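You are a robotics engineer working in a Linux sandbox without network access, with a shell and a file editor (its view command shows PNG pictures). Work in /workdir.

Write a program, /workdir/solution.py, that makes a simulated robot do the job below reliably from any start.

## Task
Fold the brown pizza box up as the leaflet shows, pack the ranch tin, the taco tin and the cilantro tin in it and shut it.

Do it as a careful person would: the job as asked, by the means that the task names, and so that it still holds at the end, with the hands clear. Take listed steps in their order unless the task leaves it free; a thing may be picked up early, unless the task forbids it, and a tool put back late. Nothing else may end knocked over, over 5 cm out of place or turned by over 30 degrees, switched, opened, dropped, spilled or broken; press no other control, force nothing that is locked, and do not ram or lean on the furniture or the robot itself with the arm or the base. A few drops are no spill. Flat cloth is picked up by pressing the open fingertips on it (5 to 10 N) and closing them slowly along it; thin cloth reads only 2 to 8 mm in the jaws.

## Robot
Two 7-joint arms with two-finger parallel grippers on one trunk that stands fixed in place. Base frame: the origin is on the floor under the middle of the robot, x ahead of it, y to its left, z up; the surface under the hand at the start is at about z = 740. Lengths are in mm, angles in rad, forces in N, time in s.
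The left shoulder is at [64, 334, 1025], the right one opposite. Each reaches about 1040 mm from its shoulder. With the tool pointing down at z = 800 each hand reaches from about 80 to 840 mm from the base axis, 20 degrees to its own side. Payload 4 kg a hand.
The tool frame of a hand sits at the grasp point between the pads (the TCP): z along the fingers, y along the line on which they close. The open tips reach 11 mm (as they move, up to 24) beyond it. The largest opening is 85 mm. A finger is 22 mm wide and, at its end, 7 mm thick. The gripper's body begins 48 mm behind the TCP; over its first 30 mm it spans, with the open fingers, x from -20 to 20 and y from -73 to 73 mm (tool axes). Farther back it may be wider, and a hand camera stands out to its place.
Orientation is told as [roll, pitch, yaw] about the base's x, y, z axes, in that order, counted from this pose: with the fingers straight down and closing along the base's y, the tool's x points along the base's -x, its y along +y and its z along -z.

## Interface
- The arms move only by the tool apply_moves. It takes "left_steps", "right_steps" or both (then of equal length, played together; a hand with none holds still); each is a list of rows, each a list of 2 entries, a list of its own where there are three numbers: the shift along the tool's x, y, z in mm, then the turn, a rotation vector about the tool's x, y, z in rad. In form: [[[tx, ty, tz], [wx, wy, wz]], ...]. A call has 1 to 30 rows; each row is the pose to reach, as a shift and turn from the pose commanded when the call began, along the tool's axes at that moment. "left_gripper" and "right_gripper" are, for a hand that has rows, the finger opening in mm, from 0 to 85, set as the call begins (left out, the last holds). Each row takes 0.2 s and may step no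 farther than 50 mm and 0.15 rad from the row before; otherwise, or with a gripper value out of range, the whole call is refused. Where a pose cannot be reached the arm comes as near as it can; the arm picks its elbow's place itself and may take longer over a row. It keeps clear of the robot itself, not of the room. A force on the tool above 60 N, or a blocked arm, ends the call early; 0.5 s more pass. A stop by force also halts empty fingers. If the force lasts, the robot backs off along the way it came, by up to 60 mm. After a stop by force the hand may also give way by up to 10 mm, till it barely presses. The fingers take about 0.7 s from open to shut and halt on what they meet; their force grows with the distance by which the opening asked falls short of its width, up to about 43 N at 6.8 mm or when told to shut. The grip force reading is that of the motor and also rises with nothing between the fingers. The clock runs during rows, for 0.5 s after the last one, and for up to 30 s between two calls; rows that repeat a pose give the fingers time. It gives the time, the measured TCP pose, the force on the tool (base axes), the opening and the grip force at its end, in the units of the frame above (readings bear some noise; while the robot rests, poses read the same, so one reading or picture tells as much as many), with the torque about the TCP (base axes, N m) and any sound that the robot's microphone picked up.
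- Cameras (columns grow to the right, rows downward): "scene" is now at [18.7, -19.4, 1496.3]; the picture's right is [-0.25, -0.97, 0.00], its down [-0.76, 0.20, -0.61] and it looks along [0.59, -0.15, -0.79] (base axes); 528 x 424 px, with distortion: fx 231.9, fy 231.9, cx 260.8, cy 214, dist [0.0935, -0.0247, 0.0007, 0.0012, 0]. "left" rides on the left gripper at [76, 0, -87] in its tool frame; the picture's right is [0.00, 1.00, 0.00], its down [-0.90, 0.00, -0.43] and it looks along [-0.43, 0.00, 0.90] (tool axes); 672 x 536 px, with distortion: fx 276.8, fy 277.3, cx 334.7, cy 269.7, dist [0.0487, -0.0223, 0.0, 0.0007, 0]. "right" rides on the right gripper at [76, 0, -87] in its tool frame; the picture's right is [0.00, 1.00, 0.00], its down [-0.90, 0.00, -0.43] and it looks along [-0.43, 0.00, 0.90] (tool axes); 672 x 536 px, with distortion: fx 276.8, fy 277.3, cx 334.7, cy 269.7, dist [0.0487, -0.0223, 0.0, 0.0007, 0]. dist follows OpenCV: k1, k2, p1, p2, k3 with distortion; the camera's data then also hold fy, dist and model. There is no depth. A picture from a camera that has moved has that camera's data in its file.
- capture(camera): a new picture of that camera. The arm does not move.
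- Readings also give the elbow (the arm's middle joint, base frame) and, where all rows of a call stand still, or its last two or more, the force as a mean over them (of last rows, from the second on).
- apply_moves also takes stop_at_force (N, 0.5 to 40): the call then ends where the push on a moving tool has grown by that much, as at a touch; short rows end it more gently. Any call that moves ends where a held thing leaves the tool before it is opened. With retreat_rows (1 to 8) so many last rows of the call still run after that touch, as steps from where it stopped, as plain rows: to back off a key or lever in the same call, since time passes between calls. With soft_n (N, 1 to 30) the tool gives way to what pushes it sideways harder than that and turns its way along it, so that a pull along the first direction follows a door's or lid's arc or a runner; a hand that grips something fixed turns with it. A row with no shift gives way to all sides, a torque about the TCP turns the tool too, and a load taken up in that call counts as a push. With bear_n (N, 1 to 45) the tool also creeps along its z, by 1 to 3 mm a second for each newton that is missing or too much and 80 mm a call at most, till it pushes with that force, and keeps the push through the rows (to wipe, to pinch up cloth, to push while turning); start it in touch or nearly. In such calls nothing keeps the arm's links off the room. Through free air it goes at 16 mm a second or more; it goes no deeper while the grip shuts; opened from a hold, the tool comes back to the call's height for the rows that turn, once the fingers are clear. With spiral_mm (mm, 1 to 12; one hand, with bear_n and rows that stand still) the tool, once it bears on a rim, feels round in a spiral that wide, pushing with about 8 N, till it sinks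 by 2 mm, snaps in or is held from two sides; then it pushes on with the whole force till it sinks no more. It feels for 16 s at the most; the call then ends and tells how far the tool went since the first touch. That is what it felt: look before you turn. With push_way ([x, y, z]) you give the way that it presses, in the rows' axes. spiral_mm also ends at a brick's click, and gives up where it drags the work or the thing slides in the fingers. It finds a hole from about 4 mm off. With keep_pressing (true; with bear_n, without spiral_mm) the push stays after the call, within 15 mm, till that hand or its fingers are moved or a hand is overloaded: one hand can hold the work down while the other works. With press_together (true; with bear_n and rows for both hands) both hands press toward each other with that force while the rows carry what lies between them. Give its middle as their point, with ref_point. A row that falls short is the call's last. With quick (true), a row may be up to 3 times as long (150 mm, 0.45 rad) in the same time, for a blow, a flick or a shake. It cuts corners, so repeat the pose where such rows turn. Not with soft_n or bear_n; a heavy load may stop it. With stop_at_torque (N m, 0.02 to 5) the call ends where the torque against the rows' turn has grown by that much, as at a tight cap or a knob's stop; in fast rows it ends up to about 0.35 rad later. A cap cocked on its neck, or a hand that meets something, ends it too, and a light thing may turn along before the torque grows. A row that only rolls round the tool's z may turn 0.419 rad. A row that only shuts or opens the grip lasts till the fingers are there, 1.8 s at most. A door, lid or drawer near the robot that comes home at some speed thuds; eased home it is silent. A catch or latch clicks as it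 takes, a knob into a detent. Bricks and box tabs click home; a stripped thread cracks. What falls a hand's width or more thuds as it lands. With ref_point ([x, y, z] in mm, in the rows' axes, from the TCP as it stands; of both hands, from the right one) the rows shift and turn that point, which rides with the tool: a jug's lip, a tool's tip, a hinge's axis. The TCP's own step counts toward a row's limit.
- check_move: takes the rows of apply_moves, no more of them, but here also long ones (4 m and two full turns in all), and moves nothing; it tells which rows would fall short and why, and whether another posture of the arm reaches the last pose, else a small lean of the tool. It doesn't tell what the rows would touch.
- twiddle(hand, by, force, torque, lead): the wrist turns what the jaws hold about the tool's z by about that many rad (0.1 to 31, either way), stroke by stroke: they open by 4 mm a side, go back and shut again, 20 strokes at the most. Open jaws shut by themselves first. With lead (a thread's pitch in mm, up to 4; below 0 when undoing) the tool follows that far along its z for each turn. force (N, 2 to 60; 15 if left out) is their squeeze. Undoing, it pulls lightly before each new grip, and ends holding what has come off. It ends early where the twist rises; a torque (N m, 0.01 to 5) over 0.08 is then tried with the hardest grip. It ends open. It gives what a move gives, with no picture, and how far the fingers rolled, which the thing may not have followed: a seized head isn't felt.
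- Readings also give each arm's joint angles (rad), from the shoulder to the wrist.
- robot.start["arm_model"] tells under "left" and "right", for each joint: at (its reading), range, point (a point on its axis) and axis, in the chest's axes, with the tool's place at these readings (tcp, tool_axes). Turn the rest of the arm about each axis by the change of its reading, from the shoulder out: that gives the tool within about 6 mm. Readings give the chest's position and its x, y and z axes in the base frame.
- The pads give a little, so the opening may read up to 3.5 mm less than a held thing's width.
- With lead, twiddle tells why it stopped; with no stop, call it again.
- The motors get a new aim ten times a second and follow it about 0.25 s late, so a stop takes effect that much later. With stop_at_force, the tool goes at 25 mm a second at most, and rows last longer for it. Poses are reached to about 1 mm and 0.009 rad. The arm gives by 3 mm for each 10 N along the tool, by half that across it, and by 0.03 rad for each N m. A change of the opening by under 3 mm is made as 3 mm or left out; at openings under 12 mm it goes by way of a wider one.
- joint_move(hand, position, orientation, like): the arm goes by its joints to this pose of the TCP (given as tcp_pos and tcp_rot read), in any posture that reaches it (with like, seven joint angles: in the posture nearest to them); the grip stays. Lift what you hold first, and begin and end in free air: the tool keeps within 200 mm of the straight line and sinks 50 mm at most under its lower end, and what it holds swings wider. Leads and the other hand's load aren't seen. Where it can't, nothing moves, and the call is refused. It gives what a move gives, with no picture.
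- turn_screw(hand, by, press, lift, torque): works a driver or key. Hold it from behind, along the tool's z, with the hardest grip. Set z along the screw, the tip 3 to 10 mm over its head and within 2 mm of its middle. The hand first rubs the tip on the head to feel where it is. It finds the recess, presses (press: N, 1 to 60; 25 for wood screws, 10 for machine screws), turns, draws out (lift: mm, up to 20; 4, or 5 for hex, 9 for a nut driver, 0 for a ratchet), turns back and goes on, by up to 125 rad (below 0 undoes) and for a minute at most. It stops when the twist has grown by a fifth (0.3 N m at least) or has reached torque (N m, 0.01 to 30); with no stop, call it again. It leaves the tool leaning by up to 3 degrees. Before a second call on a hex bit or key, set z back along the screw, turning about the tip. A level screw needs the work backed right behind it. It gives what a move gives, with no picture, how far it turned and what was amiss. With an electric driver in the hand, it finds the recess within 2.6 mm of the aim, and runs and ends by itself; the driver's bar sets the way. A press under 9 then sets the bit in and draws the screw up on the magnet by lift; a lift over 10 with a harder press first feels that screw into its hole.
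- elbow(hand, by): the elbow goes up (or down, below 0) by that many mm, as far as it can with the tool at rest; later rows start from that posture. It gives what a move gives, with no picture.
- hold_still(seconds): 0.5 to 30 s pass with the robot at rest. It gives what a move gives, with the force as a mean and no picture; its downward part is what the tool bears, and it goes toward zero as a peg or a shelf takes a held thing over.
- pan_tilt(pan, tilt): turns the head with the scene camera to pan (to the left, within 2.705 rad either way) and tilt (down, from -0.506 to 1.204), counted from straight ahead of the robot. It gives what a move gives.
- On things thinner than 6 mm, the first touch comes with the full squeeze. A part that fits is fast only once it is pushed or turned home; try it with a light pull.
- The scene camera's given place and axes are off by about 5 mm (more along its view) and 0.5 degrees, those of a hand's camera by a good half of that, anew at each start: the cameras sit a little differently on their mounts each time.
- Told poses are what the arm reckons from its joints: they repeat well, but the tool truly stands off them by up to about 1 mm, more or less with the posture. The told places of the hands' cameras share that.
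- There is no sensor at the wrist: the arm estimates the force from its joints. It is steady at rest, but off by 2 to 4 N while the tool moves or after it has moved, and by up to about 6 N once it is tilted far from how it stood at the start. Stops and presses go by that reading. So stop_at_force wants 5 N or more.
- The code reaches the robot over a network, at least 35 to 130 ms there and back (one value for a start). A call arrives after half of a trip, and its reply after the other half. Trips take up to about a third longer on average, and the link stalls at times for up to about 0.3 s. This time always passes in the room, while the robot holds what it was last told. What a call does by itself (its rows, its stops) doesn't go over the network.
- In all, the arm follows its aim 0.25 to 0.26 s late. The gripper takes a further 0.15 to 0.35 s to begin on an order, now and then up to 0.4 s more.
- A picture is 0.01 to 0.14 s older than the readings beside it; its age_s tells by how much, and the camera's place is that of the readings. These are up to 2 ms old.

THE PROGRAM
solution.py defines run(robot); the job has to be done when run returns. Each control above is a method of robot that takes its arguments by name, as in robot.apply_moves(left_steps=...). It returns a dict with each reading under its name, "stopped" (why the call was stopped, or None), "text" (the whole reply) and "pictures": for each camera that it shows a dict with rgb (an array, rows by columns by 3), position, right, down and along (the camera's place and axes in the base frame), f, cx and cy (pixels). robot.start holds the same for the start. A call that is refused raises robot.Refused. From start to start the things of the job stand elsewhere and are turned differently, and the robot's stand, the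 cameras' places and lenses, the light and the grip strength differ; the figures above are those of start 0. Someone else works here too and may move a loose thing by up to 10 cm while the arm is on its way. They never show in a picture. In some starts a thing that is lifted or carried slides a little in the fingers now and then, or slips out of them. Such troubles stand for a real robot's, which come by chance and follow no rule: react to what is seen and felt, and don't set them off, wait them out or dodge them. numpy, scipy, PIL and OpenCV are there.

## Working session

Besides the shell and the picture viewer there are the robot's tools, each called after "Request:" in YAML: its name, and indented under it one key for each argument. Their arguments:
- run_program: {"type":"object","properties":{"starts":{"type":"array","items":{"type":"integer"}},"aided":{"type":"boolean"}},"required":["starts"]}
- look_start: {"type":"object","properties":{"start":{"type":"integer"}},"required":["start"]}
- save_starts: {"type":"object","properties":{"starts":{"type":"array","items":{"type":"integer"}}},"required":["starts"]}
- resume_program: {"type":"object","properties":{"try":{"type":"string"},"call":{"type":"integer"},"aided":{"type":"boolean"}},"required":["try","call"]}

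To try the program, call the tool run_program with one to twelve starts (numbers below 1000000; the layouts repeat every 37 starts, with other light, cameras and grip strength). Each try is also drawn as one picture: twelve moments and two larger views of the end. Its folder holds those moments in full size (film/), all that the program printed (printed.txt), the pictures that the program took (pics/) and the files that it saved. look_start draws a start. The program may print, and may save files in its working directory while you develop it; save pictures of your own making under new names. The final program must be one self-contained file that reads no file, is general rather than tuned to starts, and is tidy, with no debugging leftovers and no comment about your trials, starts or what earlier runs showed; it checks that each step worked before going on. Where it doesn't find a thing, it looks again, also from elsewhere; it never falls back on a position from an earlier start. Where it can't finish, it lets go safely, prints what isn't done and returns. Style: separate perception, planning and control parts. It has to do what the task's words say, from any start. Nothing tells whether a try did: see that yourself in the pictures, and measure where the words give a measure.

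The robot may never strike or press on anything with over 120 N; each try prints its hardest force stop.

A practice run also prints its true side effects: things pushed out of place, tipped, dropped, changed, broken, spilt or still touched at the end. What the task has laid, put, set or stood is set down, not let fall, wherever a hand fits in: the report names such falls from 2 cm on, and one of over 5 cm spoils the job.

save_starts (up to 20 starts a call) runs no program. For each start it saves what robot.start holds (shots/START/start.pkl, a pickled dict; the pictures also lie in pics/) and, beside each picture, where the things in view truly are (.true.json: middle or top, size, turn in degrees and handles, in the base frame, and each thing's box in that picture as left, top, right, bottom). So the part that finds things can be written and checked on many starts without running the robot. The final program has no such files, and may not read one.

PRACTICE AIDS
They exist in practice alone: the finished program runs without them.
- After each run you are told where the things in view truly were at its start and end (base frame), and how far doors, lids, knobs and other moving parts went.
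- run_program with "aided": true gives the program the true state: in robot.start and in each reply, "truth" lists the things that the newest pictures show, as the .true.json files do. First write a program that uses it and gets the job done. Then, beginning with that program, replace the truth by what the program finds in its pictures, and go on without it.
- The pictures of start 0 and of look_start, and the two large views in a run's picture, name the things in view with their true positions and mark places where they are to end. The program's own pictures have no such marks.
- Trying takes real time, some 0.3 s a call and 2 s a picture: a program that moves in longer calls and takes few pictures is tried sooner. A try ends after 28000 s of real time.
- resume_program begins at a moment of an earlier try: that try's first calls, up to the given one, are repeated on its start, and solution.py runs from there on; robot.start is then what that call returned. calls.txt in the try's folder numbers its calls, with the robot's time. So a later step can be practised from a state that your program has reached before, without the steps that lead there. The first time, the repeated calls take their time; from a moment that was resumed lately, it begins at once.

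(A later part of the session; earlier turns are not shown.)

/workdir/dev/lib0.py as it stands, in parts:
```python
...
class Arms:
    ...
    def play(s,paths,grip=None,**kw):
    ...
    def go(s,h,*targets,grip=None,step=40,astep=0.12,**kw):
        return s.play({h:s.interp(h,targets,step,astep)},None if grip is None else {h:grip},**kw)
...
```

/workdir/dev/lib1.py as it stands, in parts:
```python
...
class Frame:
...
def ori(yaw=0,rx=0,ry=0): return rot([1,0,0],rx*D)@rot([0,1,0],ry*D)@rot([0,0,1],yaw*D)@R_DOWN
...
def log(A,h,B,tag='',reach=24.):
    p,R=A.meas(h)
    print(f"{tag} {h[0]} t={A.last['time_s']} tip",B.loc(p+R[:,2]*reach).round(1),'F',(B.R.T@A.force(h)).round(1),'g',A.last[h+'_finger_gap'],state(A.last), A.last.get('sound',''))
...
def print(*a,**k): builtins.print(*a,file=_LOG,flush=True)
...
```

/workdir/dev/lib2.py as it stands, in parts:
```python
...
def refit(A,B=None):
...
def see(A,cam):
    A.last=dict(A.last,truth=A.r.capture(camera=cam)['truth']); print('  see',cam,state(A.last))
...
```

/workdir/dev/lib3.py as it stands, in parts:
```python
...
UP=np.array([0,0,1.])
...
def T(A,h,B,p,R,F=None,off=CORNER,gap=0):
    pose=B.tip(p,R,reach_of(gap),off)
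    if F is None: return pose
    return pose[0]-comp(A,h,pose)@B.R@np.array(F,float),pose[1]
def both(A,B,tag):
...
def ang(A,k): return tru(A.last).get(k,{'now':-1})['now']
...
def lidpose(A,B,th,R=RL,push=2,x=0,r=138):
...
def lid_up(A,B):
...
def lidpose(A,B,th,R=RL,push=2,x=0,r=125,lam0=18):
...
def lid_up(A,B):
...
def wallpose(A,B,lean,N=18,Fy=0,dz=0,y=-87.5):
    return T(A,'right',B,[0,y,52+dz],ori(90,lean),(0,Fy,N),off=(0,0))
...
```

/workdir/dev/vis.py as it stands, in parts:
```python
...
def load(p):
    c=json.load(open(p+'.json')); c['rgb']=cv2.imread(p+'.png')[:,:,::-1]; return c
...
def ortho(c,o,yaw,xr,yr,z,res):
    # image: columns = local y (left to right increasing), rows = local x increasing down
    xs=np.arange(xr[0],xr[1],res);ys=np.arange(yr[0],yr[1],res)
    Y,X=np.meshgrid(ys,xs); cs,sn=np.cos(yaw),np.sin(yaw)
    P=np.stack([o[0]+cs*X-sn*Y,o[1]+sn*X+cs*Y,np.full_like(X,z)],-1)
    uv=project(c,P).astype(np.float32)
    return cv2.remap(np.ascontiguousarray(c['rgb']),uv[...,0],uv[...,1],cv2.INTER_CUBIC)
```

```bash
cd /workdir
./mk <<'EOF'
def run(robot):
    A=Arms(robot)
    see(A,'right'); B=refit(A)
    W=lambda l,N=20,Fy=-5,**k:wallpose(A,B,l,N,Fy*min(1,N/20),**k)
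    A.go('right',W(15,0,dz=30),W(15,0,dz=5),W(15,0),W(15,8),W(15,16),W(15,20),W(20),W(25)); both(A,B,'hold')
    lid_up(A,B,64)
    for aa in ((13,20,26,33,40,50,60),(70,80,90,100),(110,120,130,140)):
        A.go('left',*[lidpose(A,B,a,push=2) for a in aa],step=20); both(A,B,f'{aa[-1]}')
    see(A,'right')
    if ang(A,'back wall')<30: return
    for a in (150,154,156):
        A.go('left',lidpose(A,B,a),step=15); both(A,B,f'{a}')
    see(A,'right')
    for l,a in ((18,154),(11,151),(4,149),(-3,148)):
        A.play({'left':[lidpose(A,B,a)]*2,'right':[W(l+3.5),W(l)]}); both(A,B,f'{l} {a}')
    see(A,'right')
    for a in (153,157,161,165,169,172):
        A.go('left',lidpose(A,B,a),step=15); both(A,B,f'{a}')
    A.go('right',W(6),W(15)); both(A,B,'lean')
    for a in (176,179,181):
        A.go('left',lidpose(A,B,a),step=15); both(A,B,f'{a}')
    see(A,'right')
    p,R=A.cmd['left']; A.go('left',(p+UP*10,R),(p+UP*100,R),step=20); both(A,B,'left up')
    A.go('right',W(15,8),W(15,0),W(15,0,dz=10),W(15,0,dz=80)); both(A,B,'right up')
    see(A,'right')
    for i in range(2):
        A.last=robot.hold_still(seconds=8); both(A,B,'wait')
    see(A,'right'); print(ang(A,'lid'),ang(A,'back wall'),ang(A,'lid flap'))
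EOF
```

```text
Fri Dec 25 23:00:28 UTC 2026
```

Request:
resume_program:
  try: "runs/047_start24"
  call: 137
  aided: true

```text
start 24: the program ran to its end; ended at 352 s after 39 calls; force stops 0; side effects: kit box flap is still touched; picture: runs/048_start24/film.png
truly, at the start (base frame, mm): brown pizza box middle [517.0, 32.0, 741.0], turned -2.0 degrees; ranch tin middle [513.0, -328.0, 758.0], turned -118.0 degrees; brown pizza box inside top [517.0, 33.0, 743.0], turned -2.0 degrees; taco tin middle [602.0, -349.0, 758.0], turned -111.0 degrees; cilantro tin middle [678.0, -400.0, 758.0], turned -104.0 degrees; brown pizza box left side middle [401.0, 36.0, 741.0], turned to 0.0 degrees (shut 90.0, open 0.0); brown pizza box left front ear middle [397.0, -76.0, 741.0], turned to -0.0 degrees (shut 90.0, open 0.0); brown pizza box left back ear middle [405.0, 147.0, 741.0], turned to 0.0 degrees (shut 90.0, open 0.0); brown pizza box front wall middle [513.0, -80.0, 741.0], turned to -0.0 degrees (shut 90.0, open 0.0); brown pizza box wall top middle [512.0, -107.0, 741.0], turned to -0.0 degrees (shut 90.0, open 0.0); brown pizza box inner wall middle [511.0, -135.0, 741.0], turned to 0.0 degrees (shut 90.0, open 0.0); brown pizza box back wall middle [521.0, 143.0, 741.0], turned to -0.0 degrees (shut 90.0, open 0.0); seasoning board middle [599.0, -357.0, 744.0], turned -113.0 degrees; brown pizza box right side middle [633.0, 27.0, 741.0], turned to 0.0 degrees (shut 90.0, open 0.0); brown pizza box left lid wing middle [419.0, 256.0, 741.0], turned to 0.0 degrees (shut 90.0, open 0.0); brown pizza box right front ear middle [629.0, -85.0, 741.0], turned to -0.0 degrees (shut 90.0, open 0.0)
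truly, at the end (base frame, mm): brown pizza box middle [507.0, -57.0, 741.0], turned -5.0 degrees; ranch tin middle [513.0, -328.0, 758.0], turned -118.0 degrees; brown pizza box inside top [507.0, -56.0, 743.0], turned -5.0 degrees; taco tin middle [602.0, -349.0, 758.0], turned -111.0 degrees; cilantro tin middle [678.0, -400.0, 758.0], turned -104.0 degrees; brown pizza box lid flap middle [507.0, -54.0, 925.0], turned to 66.4 degrees (shut 90.0, open 0.0); brown pizza box wall top middle [499.0, -141.0, 791.0], turned to 89.5 degrees (shut 90.0, open 0.0); brown pizza box lid middle [513.0, 7.0, 857.0], turned to 54.0 degrees (shut 90.0, open 0.0); brown pizza box front wall middle [499.0, -144.0, 766.0], turned to 89.4 degrees (shut 90.0, open 0.0); brown pizza box inner wall middle [500.0, -137.0, 766.0], turned to 89.6 degrees (shut 90.0, open 0.0); brown pizza box right lid wing middle [595.0, -18.0, 850.0], turned to 96.3 degrees (shut 90.0, open 0.0); brown pizza box left lid wing middle [424.0, -3.0, 850.0], turned to 90.2 degrees (shut 90.0, open 0.0); brown pizza box right side middle [597.0, -66.0, 766.0], turned to 91.2 degrees (shut 90.0, open 0.0); brown pizza box left side middle [416.0, -49.0, 766.0], turned to 90.3 degrees (shut 90.0, open 0.0); brown pizza box back wall middle [515.0, 39.0, 764.0], turned to 66.4 degrees (shut 90.0, open 0.0); brown pizza box right back ear middle [577.0, 19.0, 765.0], turned to 92.2 degrees (shut 90.0, open 0.0)
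truly, parts that move: brown pizza box left side turns from 90 (shut) to 0 (open) degrees: 0 at the start, 0 to 90.4 on the way, 90.3 at the end; brown pizza box left front ear turns from 90 (shut) to 0 (open) degrees: -0 at the start, -0 to -0 on the way, -0 at the end; brown pizza box left back ear turns from 90 (shut) to 0 (open) degrees: 0 at the start, 0 to 96.7 on the way, 90.9 at the end; brown pizza box front wall turns from 90 (shut) to 0 (open) degrees: -0 at the start, -0 to 90.6 on the way, 89.4 at the end; brown pizza box wall top turns from 90 (shut) to 0 (open) degrees: -0 at the start, -0 to 89.5 on the way, 89.5 at the end; brown pizza box inner wall turns from 90 (shut) to 0 (open) degrees: 0 at the start, 0 to 103.1 on the way, 89.6 at the end; brown pizza box back wall turns from 90 (shut) to 0 (open) degrees: -0 at the start, -0.2 to 90.7 on the way, 66.4 at the end; brown pizza box right side turns from 90 (shut) to 0 (open) degrees: 0 at the start, 0 to 91.4 on the way, 91.2 at the end
```

```bash
cd /workdir && ./L2 | sed 's/Ls=9[0-9] Rs=9[0-9]//' | cut -c1-170
```

```text
/workdir/runs/048_start24
 see right box 507,-60,742 y-4 t0  fw=89 top=86 in=94 Lw=96 Rw=96 flap=64
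hold | l [ -2.5 353.2 106.8] F[-0. 1. 1.] g0 | r [ 0.1 -97.5 45.8] F[ 3. 0. 12.] g0 | box 507,-59,742 y-4 t0  fw=90 top=86 in=93 Lw=96 Rw=96 flap=64 t 288.6 
 at wing [-85.8 235.5 17.8] F [-0. 2. 1.] g30/0  fw=90 top=86 in=93 Lw=96 Rw=96 flap=64 (([-0., 1., 2.]), 0) 
 pinched [-86.6 235.3 16. ] F [-1. 3. 0.] g3/20  fw=90 top=86 in=93 Lw=90 Rw=96 flap=64 
 raised [-86.6 140.7 141.8] F [-1. 2. 1.] g3/21  fw=90 top=86 in=93 bw=60 lid=5 Lw=90 Rw=96 flap=64 (([ 0., -0., 2.]), 0) 
 eased [-85.9 191.5 109.1] F [1. 1. 2.] g3/21  fw=90 top=86 in=93 bw=38 lid=3 Lw=90 Rw=96 flap=64 
 open [-86.3 191.2 108.7] F [ 1. -1. 1.] g30/0  fw=90 top=86 in=93 bw=17 lid=-2 Lw=90 Rw=96 flap=64 
 behind [ 0.1 310.3 7.2] F [3. 1. 1.] g30/0  fw=90 top=86 in=93 lid=-2 Lw=90 Rw=96 flap=64 
60 | l [ -0.5 206.9 131.8] F[1. 2. 2.] g0 | 507,-60,741 y-5 bw=51 lid=7 Lw=90 t 310.8 
100 | l [ -0.1 91.7 171.7] F[1. 1. 1.] g0 | 507,-60,742 bw=89 lid=9 t 313.0 
140 | l [ -0.8 3.9 131. ] F[1. 1. 2.] g0 | 507,-60,741 bw=91 lid=50 t 315.2 
 see right box 507,-60,741 y-5 t0  fw=90 top=86 in=93 bw=91 lid=50 Lw=90 Rw=96 flap=64
150 | l [ -0.8 -10. 112.5] F[0. 1. 2.] g0 | lid=60 t 316.3 
154 | l [ -1.2 -13.9 103.7] F[1. 3. 2.] g0 | lid=64 flap=63 t 317.0 
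156 | l [ -0.5 -15.3 102.4] F[0. 6. 6.] g0 | r [ -1. -99.3 45.1] F[ 3. -2. 10.] g0 | fw=89 flap=61 t 317.8 
 see right box 507,-60,741 y-5 t0  fw=89 top=86 in=93 bw=91 lid=64 Lw=90 Rw=96 flap=61
18 154 | l [ -0.3 -13. 105.7] F[-0. 4. 6.] g0 | r [ -1.2 -99.8 45.9] F[ 3. -5. 11.] g0 | fw=90 bw=90 flap=69 t 318.8 
11 151 | l [ -0.7 -11.1 110.6] F[1. 0. 0.] g0 | r [ -1. -100.1 48. ] F[ 1. -4. 12.] g0 | 507,-59,741 bw=89 lid=62 flap=76 t 319.7 
4 149 | l [ -0.9 -8.4 114.6] F[-1. 3. 2.] g0 | r [ -1.2 -100.2 49.8] F[ 0. -6. 15.] g0 | fw=91 bw=87 lid=63 flap=82 t 320.6 
-3 148 | l [ -1.2 -7.4 116.3] F[-1. 1. 2.] g0 | r [ -1.1 -99.6 52.1] F[ 1. -8. 17.] g0 | top=89 in=90 bw=86 flap=90 t 322.8 
 see right box 507,-59,741 y-5 t0  fw=91 top=89 in=90 bw=86 lid=63 Lw=90 Rw=96 flap=90
153 | t 323.6 left hand out of reach, approached as far as the arm can: row 1 (row 1: the arm would meet the other arm; short by 12.0 mm and 0.0 rad)
157 | t 324.4 left hand out of reach, approached as far as the arm can: row 1 (row 1: the arm would meet the other arm; short by 9.0 mm and 0.0 rad)
161 | t 325.1 left hand out of reach, approached as far as the arm can: row 1 (row 1: the arm would meet the other arm; short by 9.0 mm and 0.0 rad)
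165 | flap=91 t 325.8 left hand out of reach, approached as far as the arm can: row 1 (row 1: the arm would meet the other arm; short by 8.0 mm and 0.0 rad)
169 | l [ -1.5 -9.5 107.5] F[-1. 1. 1.] g0 | lid=67 flap=90 t 326.6 
172 | l [ -0.9 -10.4 101.7] F[1. 3. 4.] g0 | lid=70 t 327.3 
lean | r [ -1.3 -97.5 47. ] F[ 3. -0. 11.] g0 | 507,-58,741 fw=90 top=90 lid=69 flap=72 t 328.7 
176 | l [ -0.5 -10.5 97.8] F[-2. 3. 7.] g0 | fw=89 bw=85 lid=72 t 329.4 
179 | l [ 0.1 -11.3 88.8] F[1. 2. 3.] g0 | bw=86 lid=75 flap=84 t 330.2 
181 | l [ -0.2 -12.1 84.7] F[3. 2. 2.] g0 | lid=76 flap=88 t 330.9 
 see right box 507,-58,741 y-5 t0  fw=89 top=90 in=90 bw=86 lid=76 Lw=90 Rw=96 flap=88
left up | l [ -1.5 -12.3 183.4] F[2. 1. 1.] g0 | fw=90 bw=85 lid=70 flap=69 t 332.7 
right up | r [ 0.2 -98.2 128.9] F[ 0. 0. -0.] g0 | 507,-57,741 fw=89 bw=66 lid=54 flap=66 t 334.4 
 see right box 507,-57,741 y-5 t0  fw=89 top=90 in=90 bw=66 lid=54 Lw=90 Rw=96 flap=66
wait | t 343.0 
wait | t 351.6 
 see right box 507,-57,741 y-5 t0  fw=89 top=90 in=90 bw=66 lid=54 Lw=90 Rw=96 flap=66
54.0 66.4 66.4
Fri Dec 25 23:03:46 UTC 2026
176 351.6 s capture
```

```bash
cd /workdir && grep -n "" runs/048_start24/calls.txt | sed -n '138,152p' | cut -d: -f2; cat >> dev/lib3.py <<'EOF'
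def lidface(A,B,th,push=2,r=85,lam0=10,lean=30):
    R=ori(270,-lean)
    lam=min(th,lam0) if th<=90+lam0 else th-90; be=(th-lam)*D; a=th*D
    u=np.array([0,np.cos(a),np.sin(a)]); n=np.array([0,-np.sin(a),np.cos(a)]); hg=np.array([0,86.6+49*np.cos(be),1.5+49*np.sin(be)])
    fn=-R[:,0]*np.sign(R[1,0])
    s=np.sign(n@fn) if abs(n@fn)>1e-6 else 1
    p=hg+u*r-n*(1.5-push)-fn*11*(1 if th<180-lean else -1)+ (u*0 if th<180-lean else -u*0)
    if th>=180-lean: p=hg+u*r-n*(1.5-push)-fn*11+(-n)*22*abs(n@fn)
    return T(A,'left',B,p,R,off=(0,0))
EOF
./mk <<'EOF'
def run(robot):
    A=Arms(robot)
    B=Frame(507.2,-59.8,-4.5*D)
    W=lambda l,N=20,Fy=-5,**k:wallpose(A,B,l,N,Fy*min(1,N/20),**k)
    A.cmd['right']=W(25)
    A.go('left',*[lidpose(A,B,a,push=2) for a in (108,115,115,115,115,115,115)],step=20); both(A,B,'115')
    A.go('left',*[lidpose(A,B,a,push=0) for a in (100,85,70,55,40)],step=30); both(A,B,'back')
    A.last=robot.hold_still(seconds=10); both(A,B,'rest')
    A.go('left',lidface(A,B,40,push=-10),*[lidface(A,B,a) for a in (50,60,70,80,90,100,110)],step=20); both(A,B,'110')
    A.go('left',*[lidface(A,B,a) for a in (120,130,140,150,154)],step=20); both(A,B,'154')
    see(A,'right')
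    for l,a in ((18,153),(11,151),(4,149),(-3,148)):
        A.play({'left':[lidface(A,B,a)]*2,'right':[W(l+3.5),W(l)]}); both(A,B,f'{l} {a}')
    for a in (153,157,161,165,169,172):
        A.go('left',lidface(A,B,a),step=15); both(A,B,f'{a}')
    A.go('right',W(6),W(15)); both(A,B,'lean')
    for a in (176,179,181):
        A.go('left',lidface(A,B,a),step=15); both(A,B,f'{a}')
    see(A,'right')
    p,R=A.cmd['left']; A.go('left',(p+UP*10,R),(p+UP*100,R),step=20); both(A,B,'left up')
    A.go('right',W(15,8),W(15,0),W(15,0,dz=10),W(15,0,dz=80)); both(A,B,'right up')
    see(A,'right')
    for i in range(2):
        A.last=robot.hold_still(seconds=8); both(A,B,'wait')
    see(A,'right'); print(ang(A,'lid'),ang(A,'back wall'),ang(A,'lid flap'))
EOF
```

```text
138 286.2 s capture
139 288.6 s apply_moves
140 291.5 s apply_moves
141 293.4 s apply_moves
142 298.8 s apply_moves
143 300.1 s apply_moves
144 301.9 s apply_moves
145 305.6 s apply_moves
146 307.1 s apply_moves
147 310.8 s apply_moves
148 313.0 s apply_moves
149 315.2 s apply_moves
150 315.3 s capture
151 316.3 s apply_moves
152 317.0 s apply_moves
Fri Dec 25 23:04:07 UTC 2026
```

Request:
resume_program:
  try: "runs/048_start24"
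  call: 148
  aided: true

```text
start 24: the program ran to its end; ended at 366 s after 27 calls; force stops 0; side effects: none; picture: runs/049_start24/film.png
truly, at the start (base frame, mm): brown pizza box middle [517.0, 32.0, 741.0], turned -2.0 degrees; ranch tin middle [513.0, -328.0, 758.0], turned -118.0 degrees; brown pizza box inside top [517.0, 33.0, 743.0], turned -2.0 degrees; taco tin middle [602.0, -349.0, 758.0], turned -111.0 degrees; cilantro tin middle [678.0, -400.0, 758.0], turned -104.0 degrees; brown pizza box left side middle [401.0, 36.0, 741.0], turned to 0.0 degrees (shut 90.0, open 0.0); brown pizza box left front ear middle [397.0, -76.0, 741.0], turned to -0.0 degrees (shut 90.0, open 0.0); brown pizza box left back ear middle [405.0, 147.0, 741.0], turned to 0.0 degrees (shut 90.0, open 0.0); brown pizza box front wall middle [513.0, -80.0, 741.0], turned to -0.0 degrees (shut 90.0, open 0.0); brown pizza box wall top middle [512.0, -107.0, 741.0], turned to -0.0 degrees (shut 90.0, open 0.0); brown pizza box inner wall middle [511.0, -135.0, 741.0], turned to 0.0 degrees (shut 90.0, open 0.0); brown pizza box back wall middle [521.0, 143.0, 741.0], turned to -0.0 degrees (shut 90.0, open 0.0); seasoning board middle [599.0, -357.0, 744.0], turned -113.0 degrees; brown pizza box right side middle [633.0, 27.0, 741.0], turned to 0.0 degrees (shut 90.0, open 0.0); brown pizza box left lid wing middle [419.0, 256.0, 741.0], turned to 0.0 degrees (shut 90.0, open 0.0); brown pizza box right front ear middle [629.0, -85.0, 741.0], turned to -0.0 degrees (shut 90.0, open 0.0)
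truly, at the end (base frame, mm): brown pizza box middle [507.0, -59.0, 741.0], turned -5.0 degrees; ranch tin middle [513.0, -328.0, 758.0], turned -118.0 degrees; taco tin middle [602.0, -349.0, 758.0], turned -111.0 degrees; cilantro tin middle [678.0, -400.0, 758.0], turned -104.0 degrees; brown pizza box wall top middle [499.0, -142.0, 791.0], turned to 90.2 degrees (shut 90.0, open 0.0); brown pizza box lid middle [507.0, -52.0, 788.0], turned to 93.4 degrees (shut 90.0, open 0.0); brown pizza box front wall middle [499.0, -145.0, 766.0], turned to 89.4 degrees (shut 90.0, open 0.0); brown pizza box inner wall middle [500.0, -138.0, 766.0], turned to 89.0 degrees (shut 90.0, open 0.0); brown pizza box lid flap middle [500.0, -134.0, 766.0], turned to 86.4 degrees (shut 90.0, open 0.0); brown pizza box back wall middle [514.0, 29.0, 766.0], turned to 88.0 degrees (shut 90.0, open 0.0); brown pizza box right lid wing middle [592.0, -62.0, 769.0], turned to 96.3 degrees (shut 90.0, open 0.0); brown pizza box left lid wing middle [420.0, -47.0, 769.0], turned to 90.2 degrees (shut 90.0, open 0.0); brown pizza box right side middle [597.0, -66.0, 766.0], turned to 91.2 degrees (shut 90.0, open 0.0); brown pizza box left side middle [416.0, -51.0, 766.0], turned to 90.3 degrees (shut 90.0, open 0.0); seasoning board middle [599.0, -357.0, 744.0], turned -113.0 degrees; pizza box leaflet middle [830.0, 46.0, 873.0], turned -93.0 degrees
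truly, parts that move: brown pizza box left side turns from 90 (shut) to 0 (open) degrees: 0 at the start, 0 to 90.3 on the way, 90.3 at the end; brown pizza box left front ear turns from 90 (shut) to 0 (open) degrees: -0 at the start, -0 to -0 on the way, -0 at the end; brown pizza box left back ear turns from 90 (shut) to 0 (open) degrees: 0 at the start, 0 to 96.5 on the way, 93.8 at the end; brown pizza box front wall turns from 90 (shut) to 0 (open) degrees: -0 at the start, -0 to 90.6 on the way, 89.4 at the end; brown pizza box wall top turns from 90 (shut) to 0 (open) degrees: -0 at the start, -0 to 90.2 on the way, 90.2 at the end; brown pizza box inner wall turns from 90 (shut) to 0 (open) degrees: 0 at the start, 0 to 93.6 on the way, 89 at the end; brown pizza box back wall turns from 90 (shut) to 0 (open) degrees: -0 at the start, -0.1 to 90.7 on the way, 88 at the end; brown pizza box right side turns from 90 (shut) to 0 (open) degrees: 0 at the start, 0 to 91.3 on the way, 91.2 at the end
```

```bash
cd /workdir && ./L2 | sed 's/Ls=9[0-9] Rs=9[0-9]//' | cut -c1-170
```

```text
/workdir/runs/049_start24
115 | l [ -1.1 51.6 164.7] F[2. 2. 1.] g0 | r [ -1.5 -98.4 45.3] F[ 3. -1. 11.] g0 | box 507,-60,743 y-5 t1  fw=90 top=86 in=93 bw=91 lid=24 Lw=90 Rw=96 flap=64 t 315.1 
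back | l [ 0.1 261.1 85.9] F[3. 2. 1.] g0 | 507,-59,741 t0 bw=37 lid=7 t 317.6 
rest | t 328.2 
110 | l [ -0.6 75.6 119.3] F[2. 3. 2.] g0 | 507,-59,742 bw=91 lid=20 flap=63 t 331.9 
154 | l [-0.9 29.3 78.8] F[2. 2. 2.] g0 | 507,-59,741 Rs=91 lid=64 t 333.5 
 see right box 507,-59,741 y-5 t0 Rs=91 fw=90 top=86 in=93 bw=91 lid=64 Lw=90 Rw=96 flap=63
18 153 | r [ -1.8 -98.6 46.4] F[ 2. -3. 11.] g0 | lid=62 flap=71 t 334.5 
11 151 | l [-1.3 31.3 81.8] F[4. 2. 2.] g0 | r [ -1.8 -98.7 48.2] F[ 2. -2. 11.] g0 | lid=61 flap=80 t 335.6 
4 149 | l [-1.7 32.6 83.4] F[1. 2. 1.] g0 | r [ -1.9 -99.3 50. ] F[ 2. -4. 16.] g0 | bw=90 lid=60 flap=87 t 336.5 
-3 148 | l [-1. 33. 84.9] F[2. 1. 1.] g0 | r [ -2. -99.2 52.1] F[ 1. -6. 17.] g0 | fw=91 top=88 in=91 bw=89 flap=94 t 337.6 
153 | l [-1.2 30. 80.5] F[2. 3. 3.] g0 | top=89 in=90 bw=91 lid=62 flap=96 t 338.3 
157 | l [-1.1 28.4 77. ] F[1. 4. 5.] g0 | lid=66 flap=97 t 339.0 
161 | l [-1.1 26.2 72.3] F[3. 2. 4.] g0 | lid=70 flap=99 t 339.8 
165 | l [-1.2 24.7 67.9] F[2. 4. 4.] g0 | lid=74 t 340.5 
169 | l [-1.3 23.6 63.2] F[3. 2. 2.] g0 | lid=79 flap=98 t 341.3 
172 | l [-1.3 22.9 62.4] F[1. 4. 7.] g0 | fw=90 top=90 lid=80 flap=97 t 342.0 
lean | l [-1.2 21.9 60.1] F[2. 3. 5.] g0 | r [ -1.7 -98.1 47.1] F[ 3. -1. 12.] g0 | in=89 lid=82 flap=96 t 343.4 
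176 | l [-1.3 21.4 56.4] F[1. 2. 4.] g0 | lid=85 flap=94 t 344.1 
179 | l [-1.1 21.1 54. ] F[2. 4. 7.] g0 | lid=87 flap=93 t 344.9 
181 | l [-1.5 19.9 50.2] F[4. 3. 5.] g0 | bw=90 lid=91 flap=89 t 345.6 
 see right box 507,-59,741 y-5 t0  fw=90 top=90 in=89 bw=90 lid=91 Lw=90 Rw=96 flap=89
left up | l [ -0.9 19.9 149. ] F[0. 2. 0.] g0 | Ls=90 bw=88 lid=93 flap=86 t 347.4 
right up | r [ -0.1 -97.9 129.5] F[ 1. 1. -0.] g0 | fw=89 t 349.0 
 see right box 507,-59,741 y-5 t0  fw=89 top=90 in=89 bw=88 lid=93 Lw=90 Rw=96 flap=86
wait | t 357.6 
wait | t 366.1 
 see right box 507,-59,741 y-5 t0  fw=89 top=90 in=89 bw=88 lid=93 Lw=90 Rw=96 flap=86
93.4 88.0 86.4
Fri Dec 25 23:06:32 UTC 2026
175 366.1 s capture
```

```bash
cd /workdir
cat dev/top.py dev/vis.py; cat shots/3/pics/000_scene.true.json | head -c 1500
```

```text
import sys; sys.path.insert(0,'dev')
from vis import *
ims=[]
for s in sys.argv[1:]:
    c=load(f'shots/{s}/pics/000_scene')
    im=ortho(c,(0,0),0,(200,1000),(-600,500),740,2.5)[::-1,::-1].copy()
    for x in range(200,1000,100): cv2.putText(im,str(x),(0,int((1000-x)/2.5)),0,0.35,(255,255,0)); cv2.line(im,(25,int((1000-x)/2.5)),(40,int((1000-x)/2.5)),(255,255,0))
    cv2.putText(im,s,(200,20),0,0.7,(255,0,0),2)
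    ims.append(im)
while len(ims)%3: ims.append(ims[0]*0)
cv2.imwrite('v/a.png',np.vstack([np.hstack(ims[i:i+3]) for i in range(0,len(ims),3)])[:,:,::-1])
import cv2,numpy as np,json
def load(p):
    c=json.load(open(p+'.json')); c['rgb']=cv2.imread(p+'.png')[:,:,::-1]; return c
def project(c,P):
    P=np.asarray(P,float); d=P-np.array(c['position'])
    X=d@np.array(c['right']);Y=d@np.array(c['down']);Z=d@np.array(c['along'])
    x=X/Z;y=Y/Z;k1,k2,p1,p2,k3=c['dist'];r2=x*x+y*y
    f=1+k1*r2+k2*r2*r2+k3*r2**3
    xd=x*f+2*p1*x*y+p2*(r2+2*x*x); yd=y*f+p1*(r2+2*y*y)+2*p2*x*y
    u=c['f']*xd+c['cx'];v=c['fy']*yd+c['cy']
    bad=(Z<=1)|(r2>3.0)
    return np.stack([np.where(bad,-1e4,u),np.where(bad,-1e4,v)],-1)
def ortho(c,o,yaw,xr,yr,z,res):
    # image: columns = local y (left to right increasing), rows = local x increasing down
    xs=np.arange(xr[0],xr[1],res);ys=np.arange(yr[0],yr[1],res)
    Y,X=np.meshgrid(ys,xs); cs,sn=np.cos(yaw),np.sin(yaw)
    P=np.stack([o[0]+cs*X-sn*Y,o[1]+sn*X+cs*Y,np.full_like(X,z)],-1)
    uv=project(c,P).astype(np.float32)
    return cv2.remap(np.ascontiguousarray(c['rgb']),uv[...,0],uv[...,1],cv2.INTER_CUBIC)
{"time_s": 0.0, "things": [{"name": "brown pizza box", "centre": [611.0, -45.0, 741.0], "size": [183.0, 173.0, 3.0], "yaw": -25.0, "tilt": 0, "foot_top_z": [740.0, 743.0], "box": [199, 198, 258, 244]}, {"name": "ranch tin", "centre": [542.0, -434.0, 758.0], "size": [52.0, 52.0, 20.0], "yaw": -104.0, "tilt": 0, "foot_top_z": [748.0, 768.0], "box": [328, 205, 343, 218]}, {"name": "brown pizza box inside", "top": [612.0, -44.0, 743.0], "size": [156.0, 136.0], "yaw": -25.0}, {"name": "taco tin", "centre": [633.0, -432.0, 758.0], "size": [52.0, 52.0, 20.0], "yaw": -97.0, "tilt": 0, "foot_top_z": [748.0, 768.0], "box": [318, 187, 333, 200]},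 {"name": "cilantro tin", "centre": [719.0, -462.0, 758.0], "size": [52.0, 52.0, 20.0], "yaw": -90.0, "tilt": 0, "foot_top_z": [748.0, 768.0], "box": [317, 172, 330, 184]}, {"name": "brown pizza box left side", "centre": [506.0, 4.0, 741.0], "moves": "turns", "axis": [0.42, 0.91, 0.0], "pivot": [528.0, -7.0, 741.0], "now": 0.0, "shut_open": [90.0, 0.0], "box": [195, 236, 246, 257]}, {"name": "brown pizza box left front ear", "centre": [458.0, -98.0, 741.0], "handles": [[458.0, -123.0, 741.0]], "moves": "turns", "axis": [-0.91, 0.42, 0.0], "pivot": [470.0, -71.0, 741.0], "now": -0.0, "shut_open": [90.0, 0.0], "box": [243, 245, 263, 258]}, {"name": "brown pizza box left back ear", "centre": [552.0, 104.0, 741.0], "handles": [[570.0, 119.0, 741.0]], "moves": "turns", "axis": [0.91, -0.42, 0.0], "pivot": [540.0, 80.0, 741.0], "now": 0.0, "shut_open"
```

View /workdir/v/m0.png

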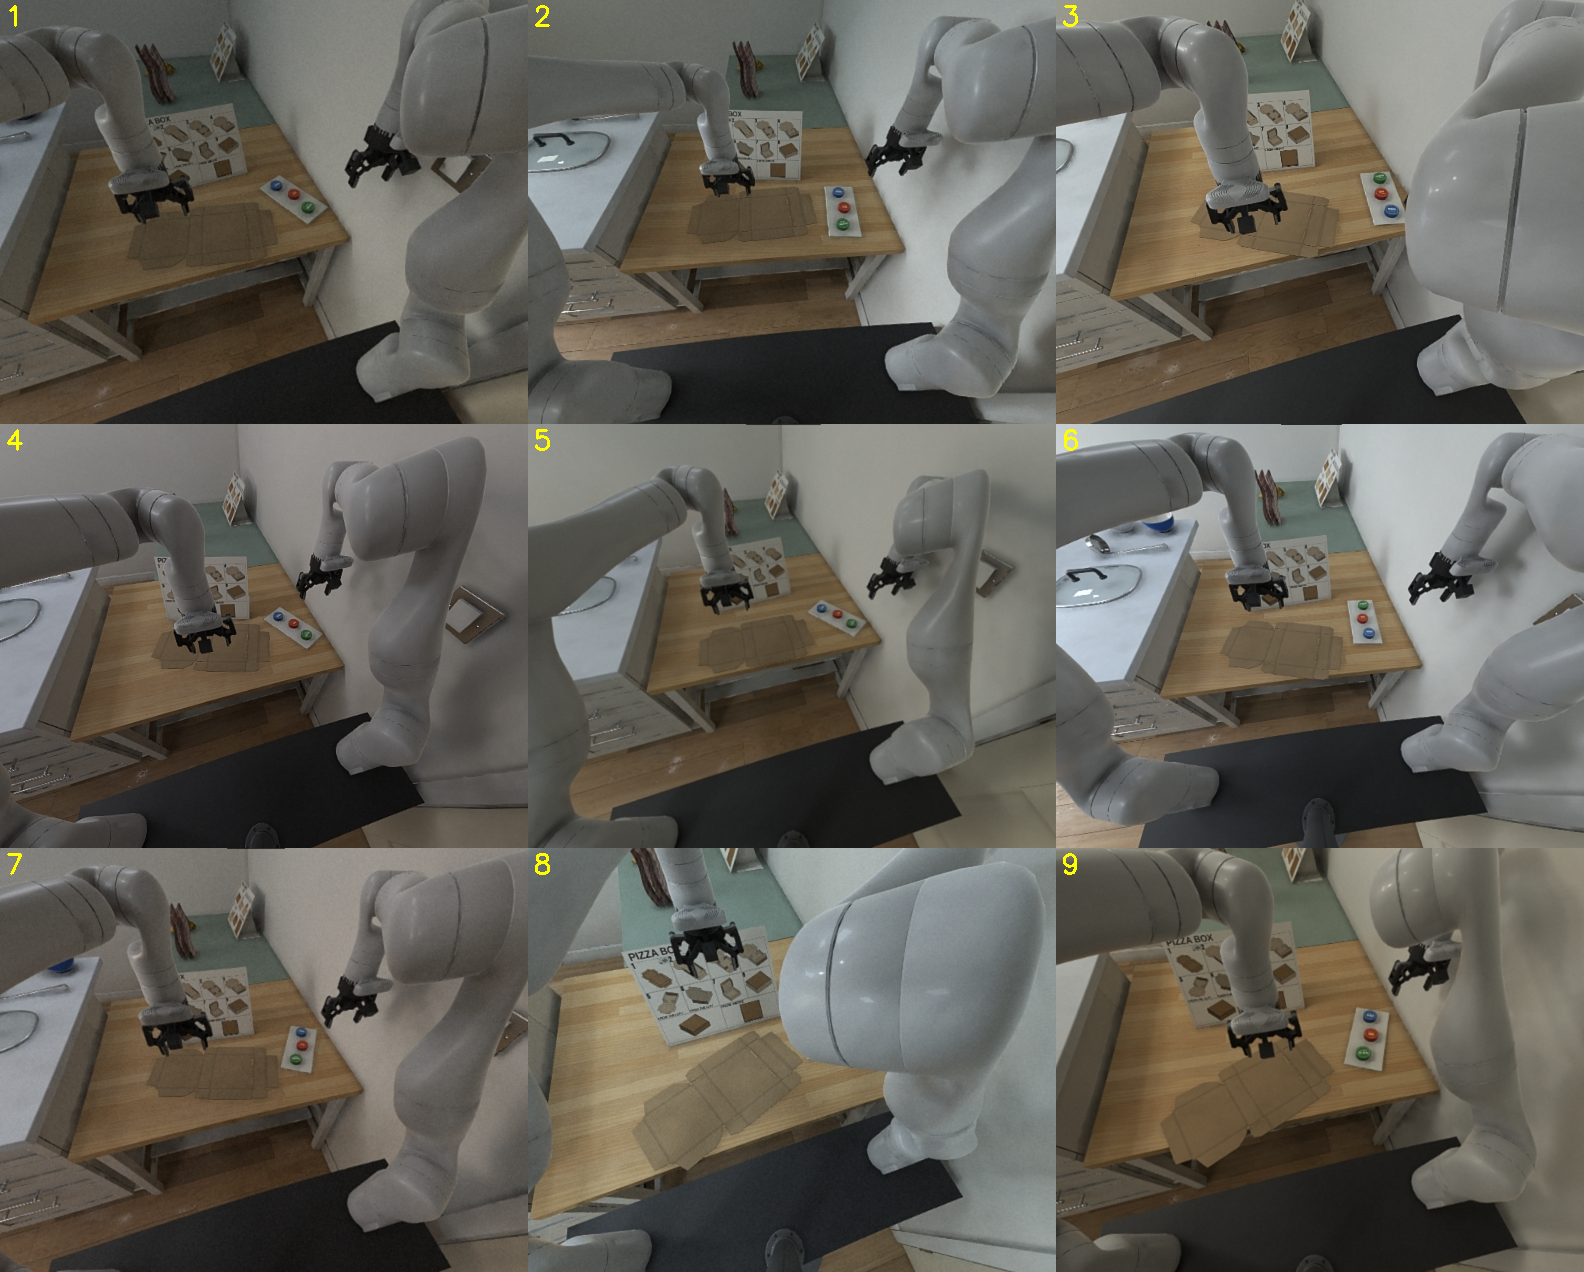

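View /workdir/v/m1.png

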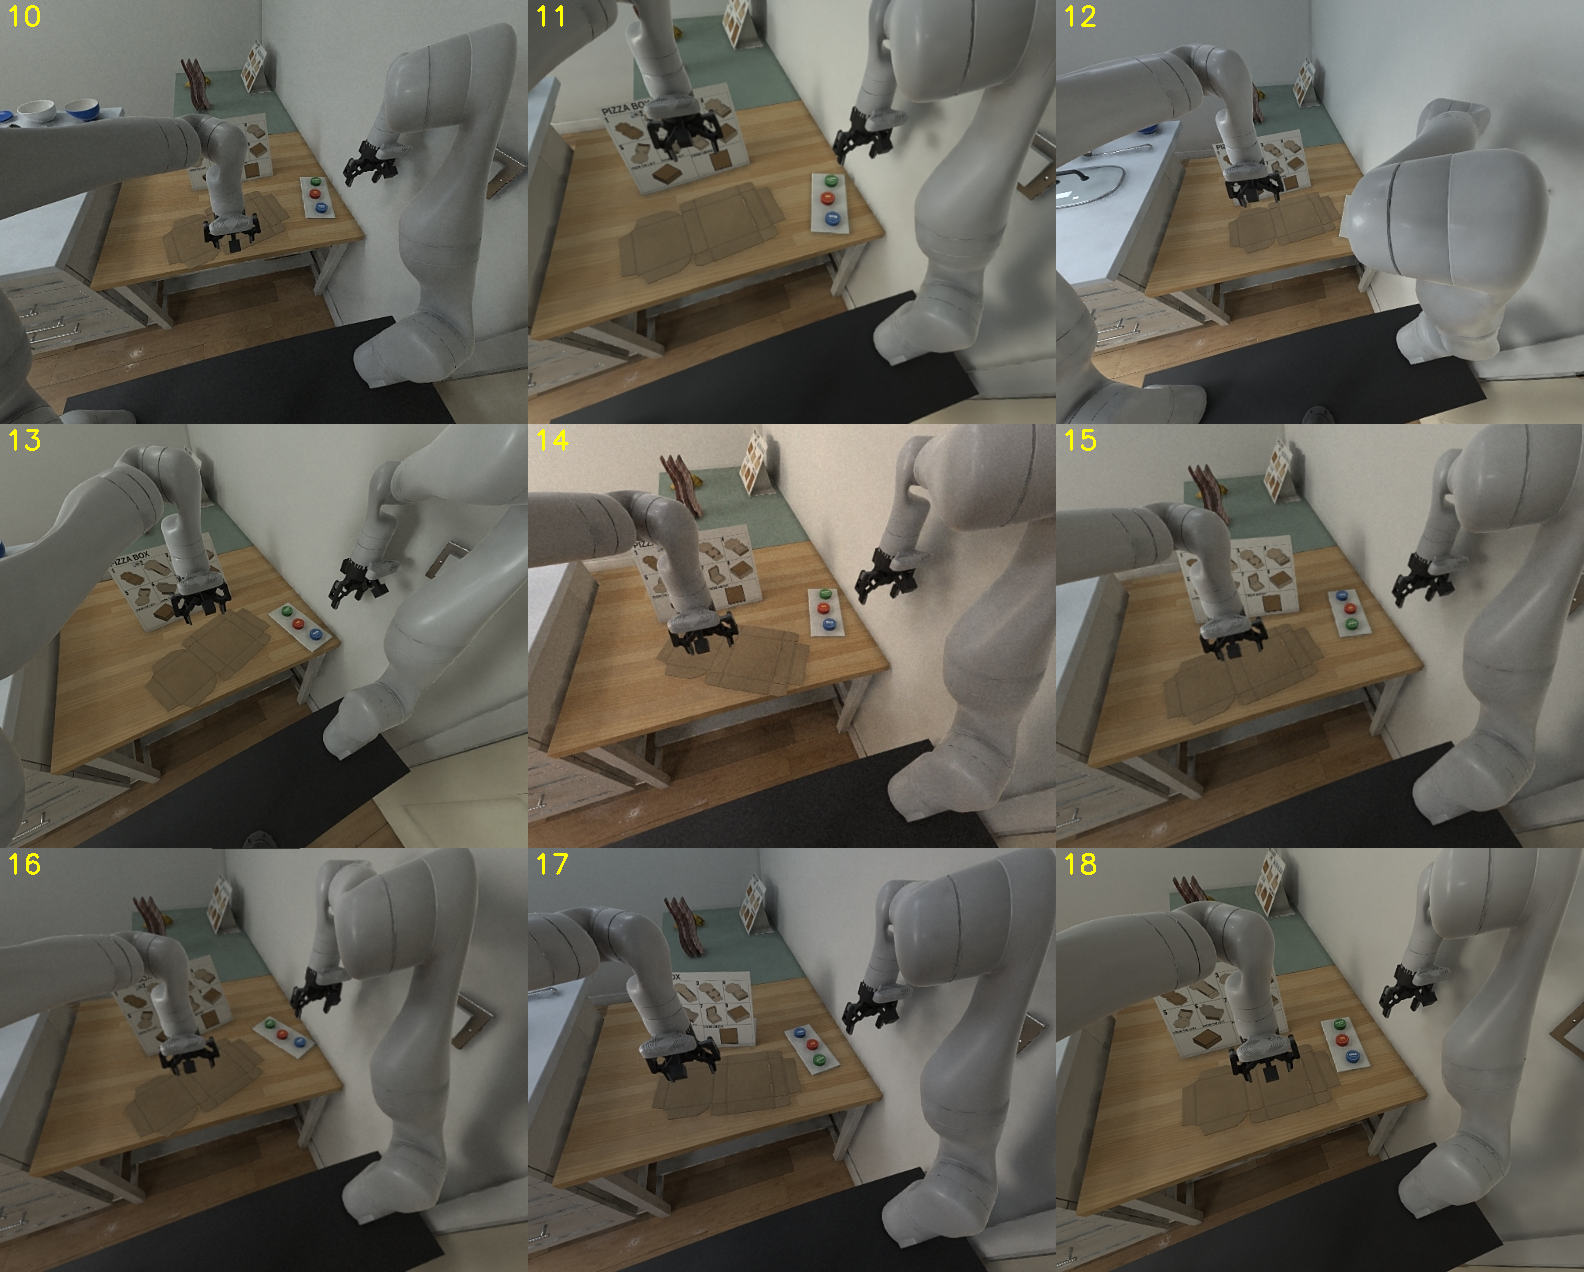

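```bash
cd /workdir && cat > dev/lay.py <<'EOF'
import sys; sys.path.insert(0,'dev')
from vis import *
import pickle
P=json.load(open('dev/poses.json'))
out={}
for s in range(37):
    c=load(f'shots/{s}/pics/000_scene')
    res=2.
    im=ortho(c,(0,0),0,(100,1100),(-800,800),740,res).astype(np.float32)+4
    im=cv2.GaussianBlur(im,(0,0),1.5)
    L=np.log(im); sat=L[...,0]-L[...,2]; br=L.mean(2)
    xs=np.arange(100,1100,res); ys=np.arange(-800,800,res)
    def samp(M,x,y): return cv2.remap(M,((y+800)/res).astype(np.float32),((x-100)/res).astype(np.float32),1)
    best=[]
    t=np.arange(-350,400,5.)[None]; d=np.arange(180,600,1.)[:,None]
    for a in np.radians(np.arange(-25,25,.25)):
        f=lambda M,o:samp(M,(d+o)*np.cos(a)-t*np.sin(a),(d+o)*np.sin(a)+t*np.cos(a))
        sc=(np.clip(f(br,5)-f(br,-5),-.1,.3)*(f(sat,15)>0.45)*(f(sat,50)>0.45)*(f(br,15)>np.percentile(br[sat>.45],40)-.1)).mean(1)
        best.append((sc.max(),a,d[sc.argmax(),0]))
    sc,a,dd=max(best)
    # side edges
    u=np.arange(dd+20,dd+300,5.)[None]; v=np.arange(-780,780,1.)[:,None]
    f=lambda M,o:samp(M,u*np.cos(a)-(v+o)*np.sin(a),u*np.sin(a)+(v+o)*np.cos(a))
    g=np.clip(f(sat,6)-f(sat,-6),-.4,.4).mean(1)
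    r=v[:380][g[:380].argmax(),0]
    l=v[1100:][g[1100:].argmin(),0]
    T={}
    for cam in ('scene','left','right'):
        for x in json.load(open(f'shots/{s}/pics/000_{cam}.true.json'))['things']: T[x['name']]=x
    R=np.array([[np.cos(a),np.sin(a)],[-np.sin(a),np.cos(a)]])
    loc=lambda p:(R@np.array(p[:2])-[dd,r]).round()
    b=P[str(s)]; lf=T.get('pizza box leaflet'); bd=T.get('seasoning board')
    print(s,f'sc {sc:.2f} yaw {np.degrees(a):.1f} edge {dd:.0f} right {r:.0f} left {l:.0f} | blank',loc(b),f'{np.degrees(b[2]-a):.0f}','leaf',(loc(lf['centre']),round(lf['yaw']-np.degrees(a)+90)) if lf else '', 'board',(loc(bd['centre']),round(bd['yaw']-np.degrees(a))) if bd else '')
    out[s]=(a,dd,r,l)
json.dump(out,open('dev/tables.json','w'))
print(lf,bd)
EOF
python3 dev/lay.py | sed 's/array//g; s/[][]//g; s/\. / /g; s/  */ /g'
```

```text
0 sc 0.23 yaw -0.5 edge 362 right -600 left 438 | blank 184 486 29 leaf board ((311., 163.), -90)
1 sc 0.23 yaw 0.5 edge 457 right -491 left 540 | blank 159 437 -9 leaf board 
2 sc 0.25 yaw -0.8 edge 399 right -473 left 572 | blank 233 495 3 leaf board ((222., 185.), 84)
3 sc 0.20 yaw -0.2 edge 463 right -555 left 506 | blank 148 513 -25 leaf board 
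4 sc 0.25 yaw 0.2 edge 358 right -492 left 552 | blank 244 462 -17 leaf board ((272., 132.), 120)
5 sc 0.13 yaw -0.2 edge 508 right -602 left 431 | blank 146 522 0 leaf board ((204., 161.), 126)
6 sc 0.05 yaw 0.5 edge 344 right -493 left 534 | blank 163 502 -15 leaf board ((280., 175.), -96)
7 sc 0.30 yaw 0.0 edge 421 right -538 left 502 | blank 207 479 -14 leaf board ((264., 157.), 62)
8 sc 0.01 yaw 1.0 edge 223 right -434 left 534 | blank 194 413 22 leaf ((494., 418.), 1) board ((277., 66.), -120)
9 sc 0.19 yaw 0.0 edge 308 right -494 left 558 | blank 147 523 23 leaf board ((256., 157.), 64)
10 sc 0.18 yaw 0.5 edge 464 right -554 left 495 | blank 184 484 15 leaf board ((249., 118.), -104)
11 sc 0.27 yaw 0.0 edge 368 right -484 left 566 | blank 209 500 7 leaf board ((174., 122.), -112)
12 sc 0.13 yaw 0.0 edge 409 right -502 left 542 | blank 249 437 7 leaf board ((186., 164.), -115)
13 sc 0.30 yaw 0.2 edge 373 right -596 left 452 | blank 209 436 22 leaf board ((142., 112.), -77)
14 sc 0.28 yaw -0.5 edge 409 right -502 left 550 | blank 166 464 -26 leaf board ((315., 138.), -106)
15 sc 0.26 yaw 0.2 edge 414 right -552 left 489 | blank 190 534 9 leaf board 
16 sc 0.27 yaw -0.2 edge 419 right -483 left 565 | blank 209 458 24 leaf board 
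17 sc 0.15 yaw -1.0 edge 415 right -482 left 556 | blank 202 458 -7 leaf board ((303., 175.), 99)
18 sc 0.30 yaw 0.0 edge 311 right -528 left 512 | blank 221 442 -1 leaf board ((315., 165.), -97)
19 sc 0.10 yaw -4.5 edge 413 right -465 left 576 | blank 231 562 27 leaf board ((282., 162.), -74)
20 sc 0.18 yaw -0.5 edge 408 right -497 left 549 | blank 195 452 6 leaf board ((170., 129.), -98)
21 sc 0.18 yaw 0.5 edge 416 right -495 left 543 | blank 152 523 33 leaf board ((265., 171.), 66)
22 sc 0.30 yaw 0.2 edge 462 right -495 left 568 | blank 173 495 7 leaf board ((305., 154.), 72)
23 sc 0.30 yaw 0.2 edge 315 right -502 left 531 | blank 147 531 -13 leaf board ((277., 189.), 86)
24 sc 0.30 yaw -0.2 edge 317 right -401 left 554 | blank 200 435 -2 leaf board ((284., 47.), -113)
25 sc 0.18 yaw 0.0 edge 371 right -496 left 544 | blank 131 482 19 leaf board ((267., 196.), 103)
26 sc 0.05 yaw -1.5 edge 289 right -405 left 512 | blank 278 397 -6 leaf board ((215., 47.), 72)
27 sc 0.04 yaw 0.2 edge 399 right -499 left 546 | blank 170 491 2 leaf board ((293., 147.), -107)
28 sc 0.30 yaw 0.5 edge 360 right -489 left 545 | blank 192 439 -4 leaf board ((263., 117.), 112)
29 sc 0.25 yaw 0.2 edge 397 right -490 left 547 | blank 256 453 -8 leaf board ((230., 140.), -83)
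30 sc 0.20 yaw 0.2 edge 358 right -404 left 495 | blank 179 331 31 leaf board 
31 sc 0.29 yaw 0.0 edge 305 right -498 left 542 | blank 205 506 2 leaf board 
32 sc 0.19 yaw 0.0 edge 507 right -602 left 442 | blank 133 525 -3 leaf board ((324., 144.), -69)
33 sc 0.29 yaw 0.0 edge 375 right -524 left 508 | blank 173 479 -2 leaf board ((318., 120.), 79)
34 sc 0.30 yaw 0.2 edge 404 right -486 left 556 | blank 214 490 9 leaf board ((263., 183.), -75)
35 sc 0.27 yaw 0.0 edge 417 right -496 left 544 | blank 147 437 -20 leaf board ((192., 120.), 83)
36 sc 0.14 yaw -0.8 edge 502 right -490 left 557 | blank 151 513 2 leaf board ((197., 112.), -100)
None {'name': 'seasoning board', 'centre': 694.0, -387.0, 744.0, 'size': 130.0, 280.0, 8.0, 'yaw': -101.0, 'tilt': 0, 'foot_top_z': 740.0, 748.0, 'box': 245, 253, 334, 390}
```

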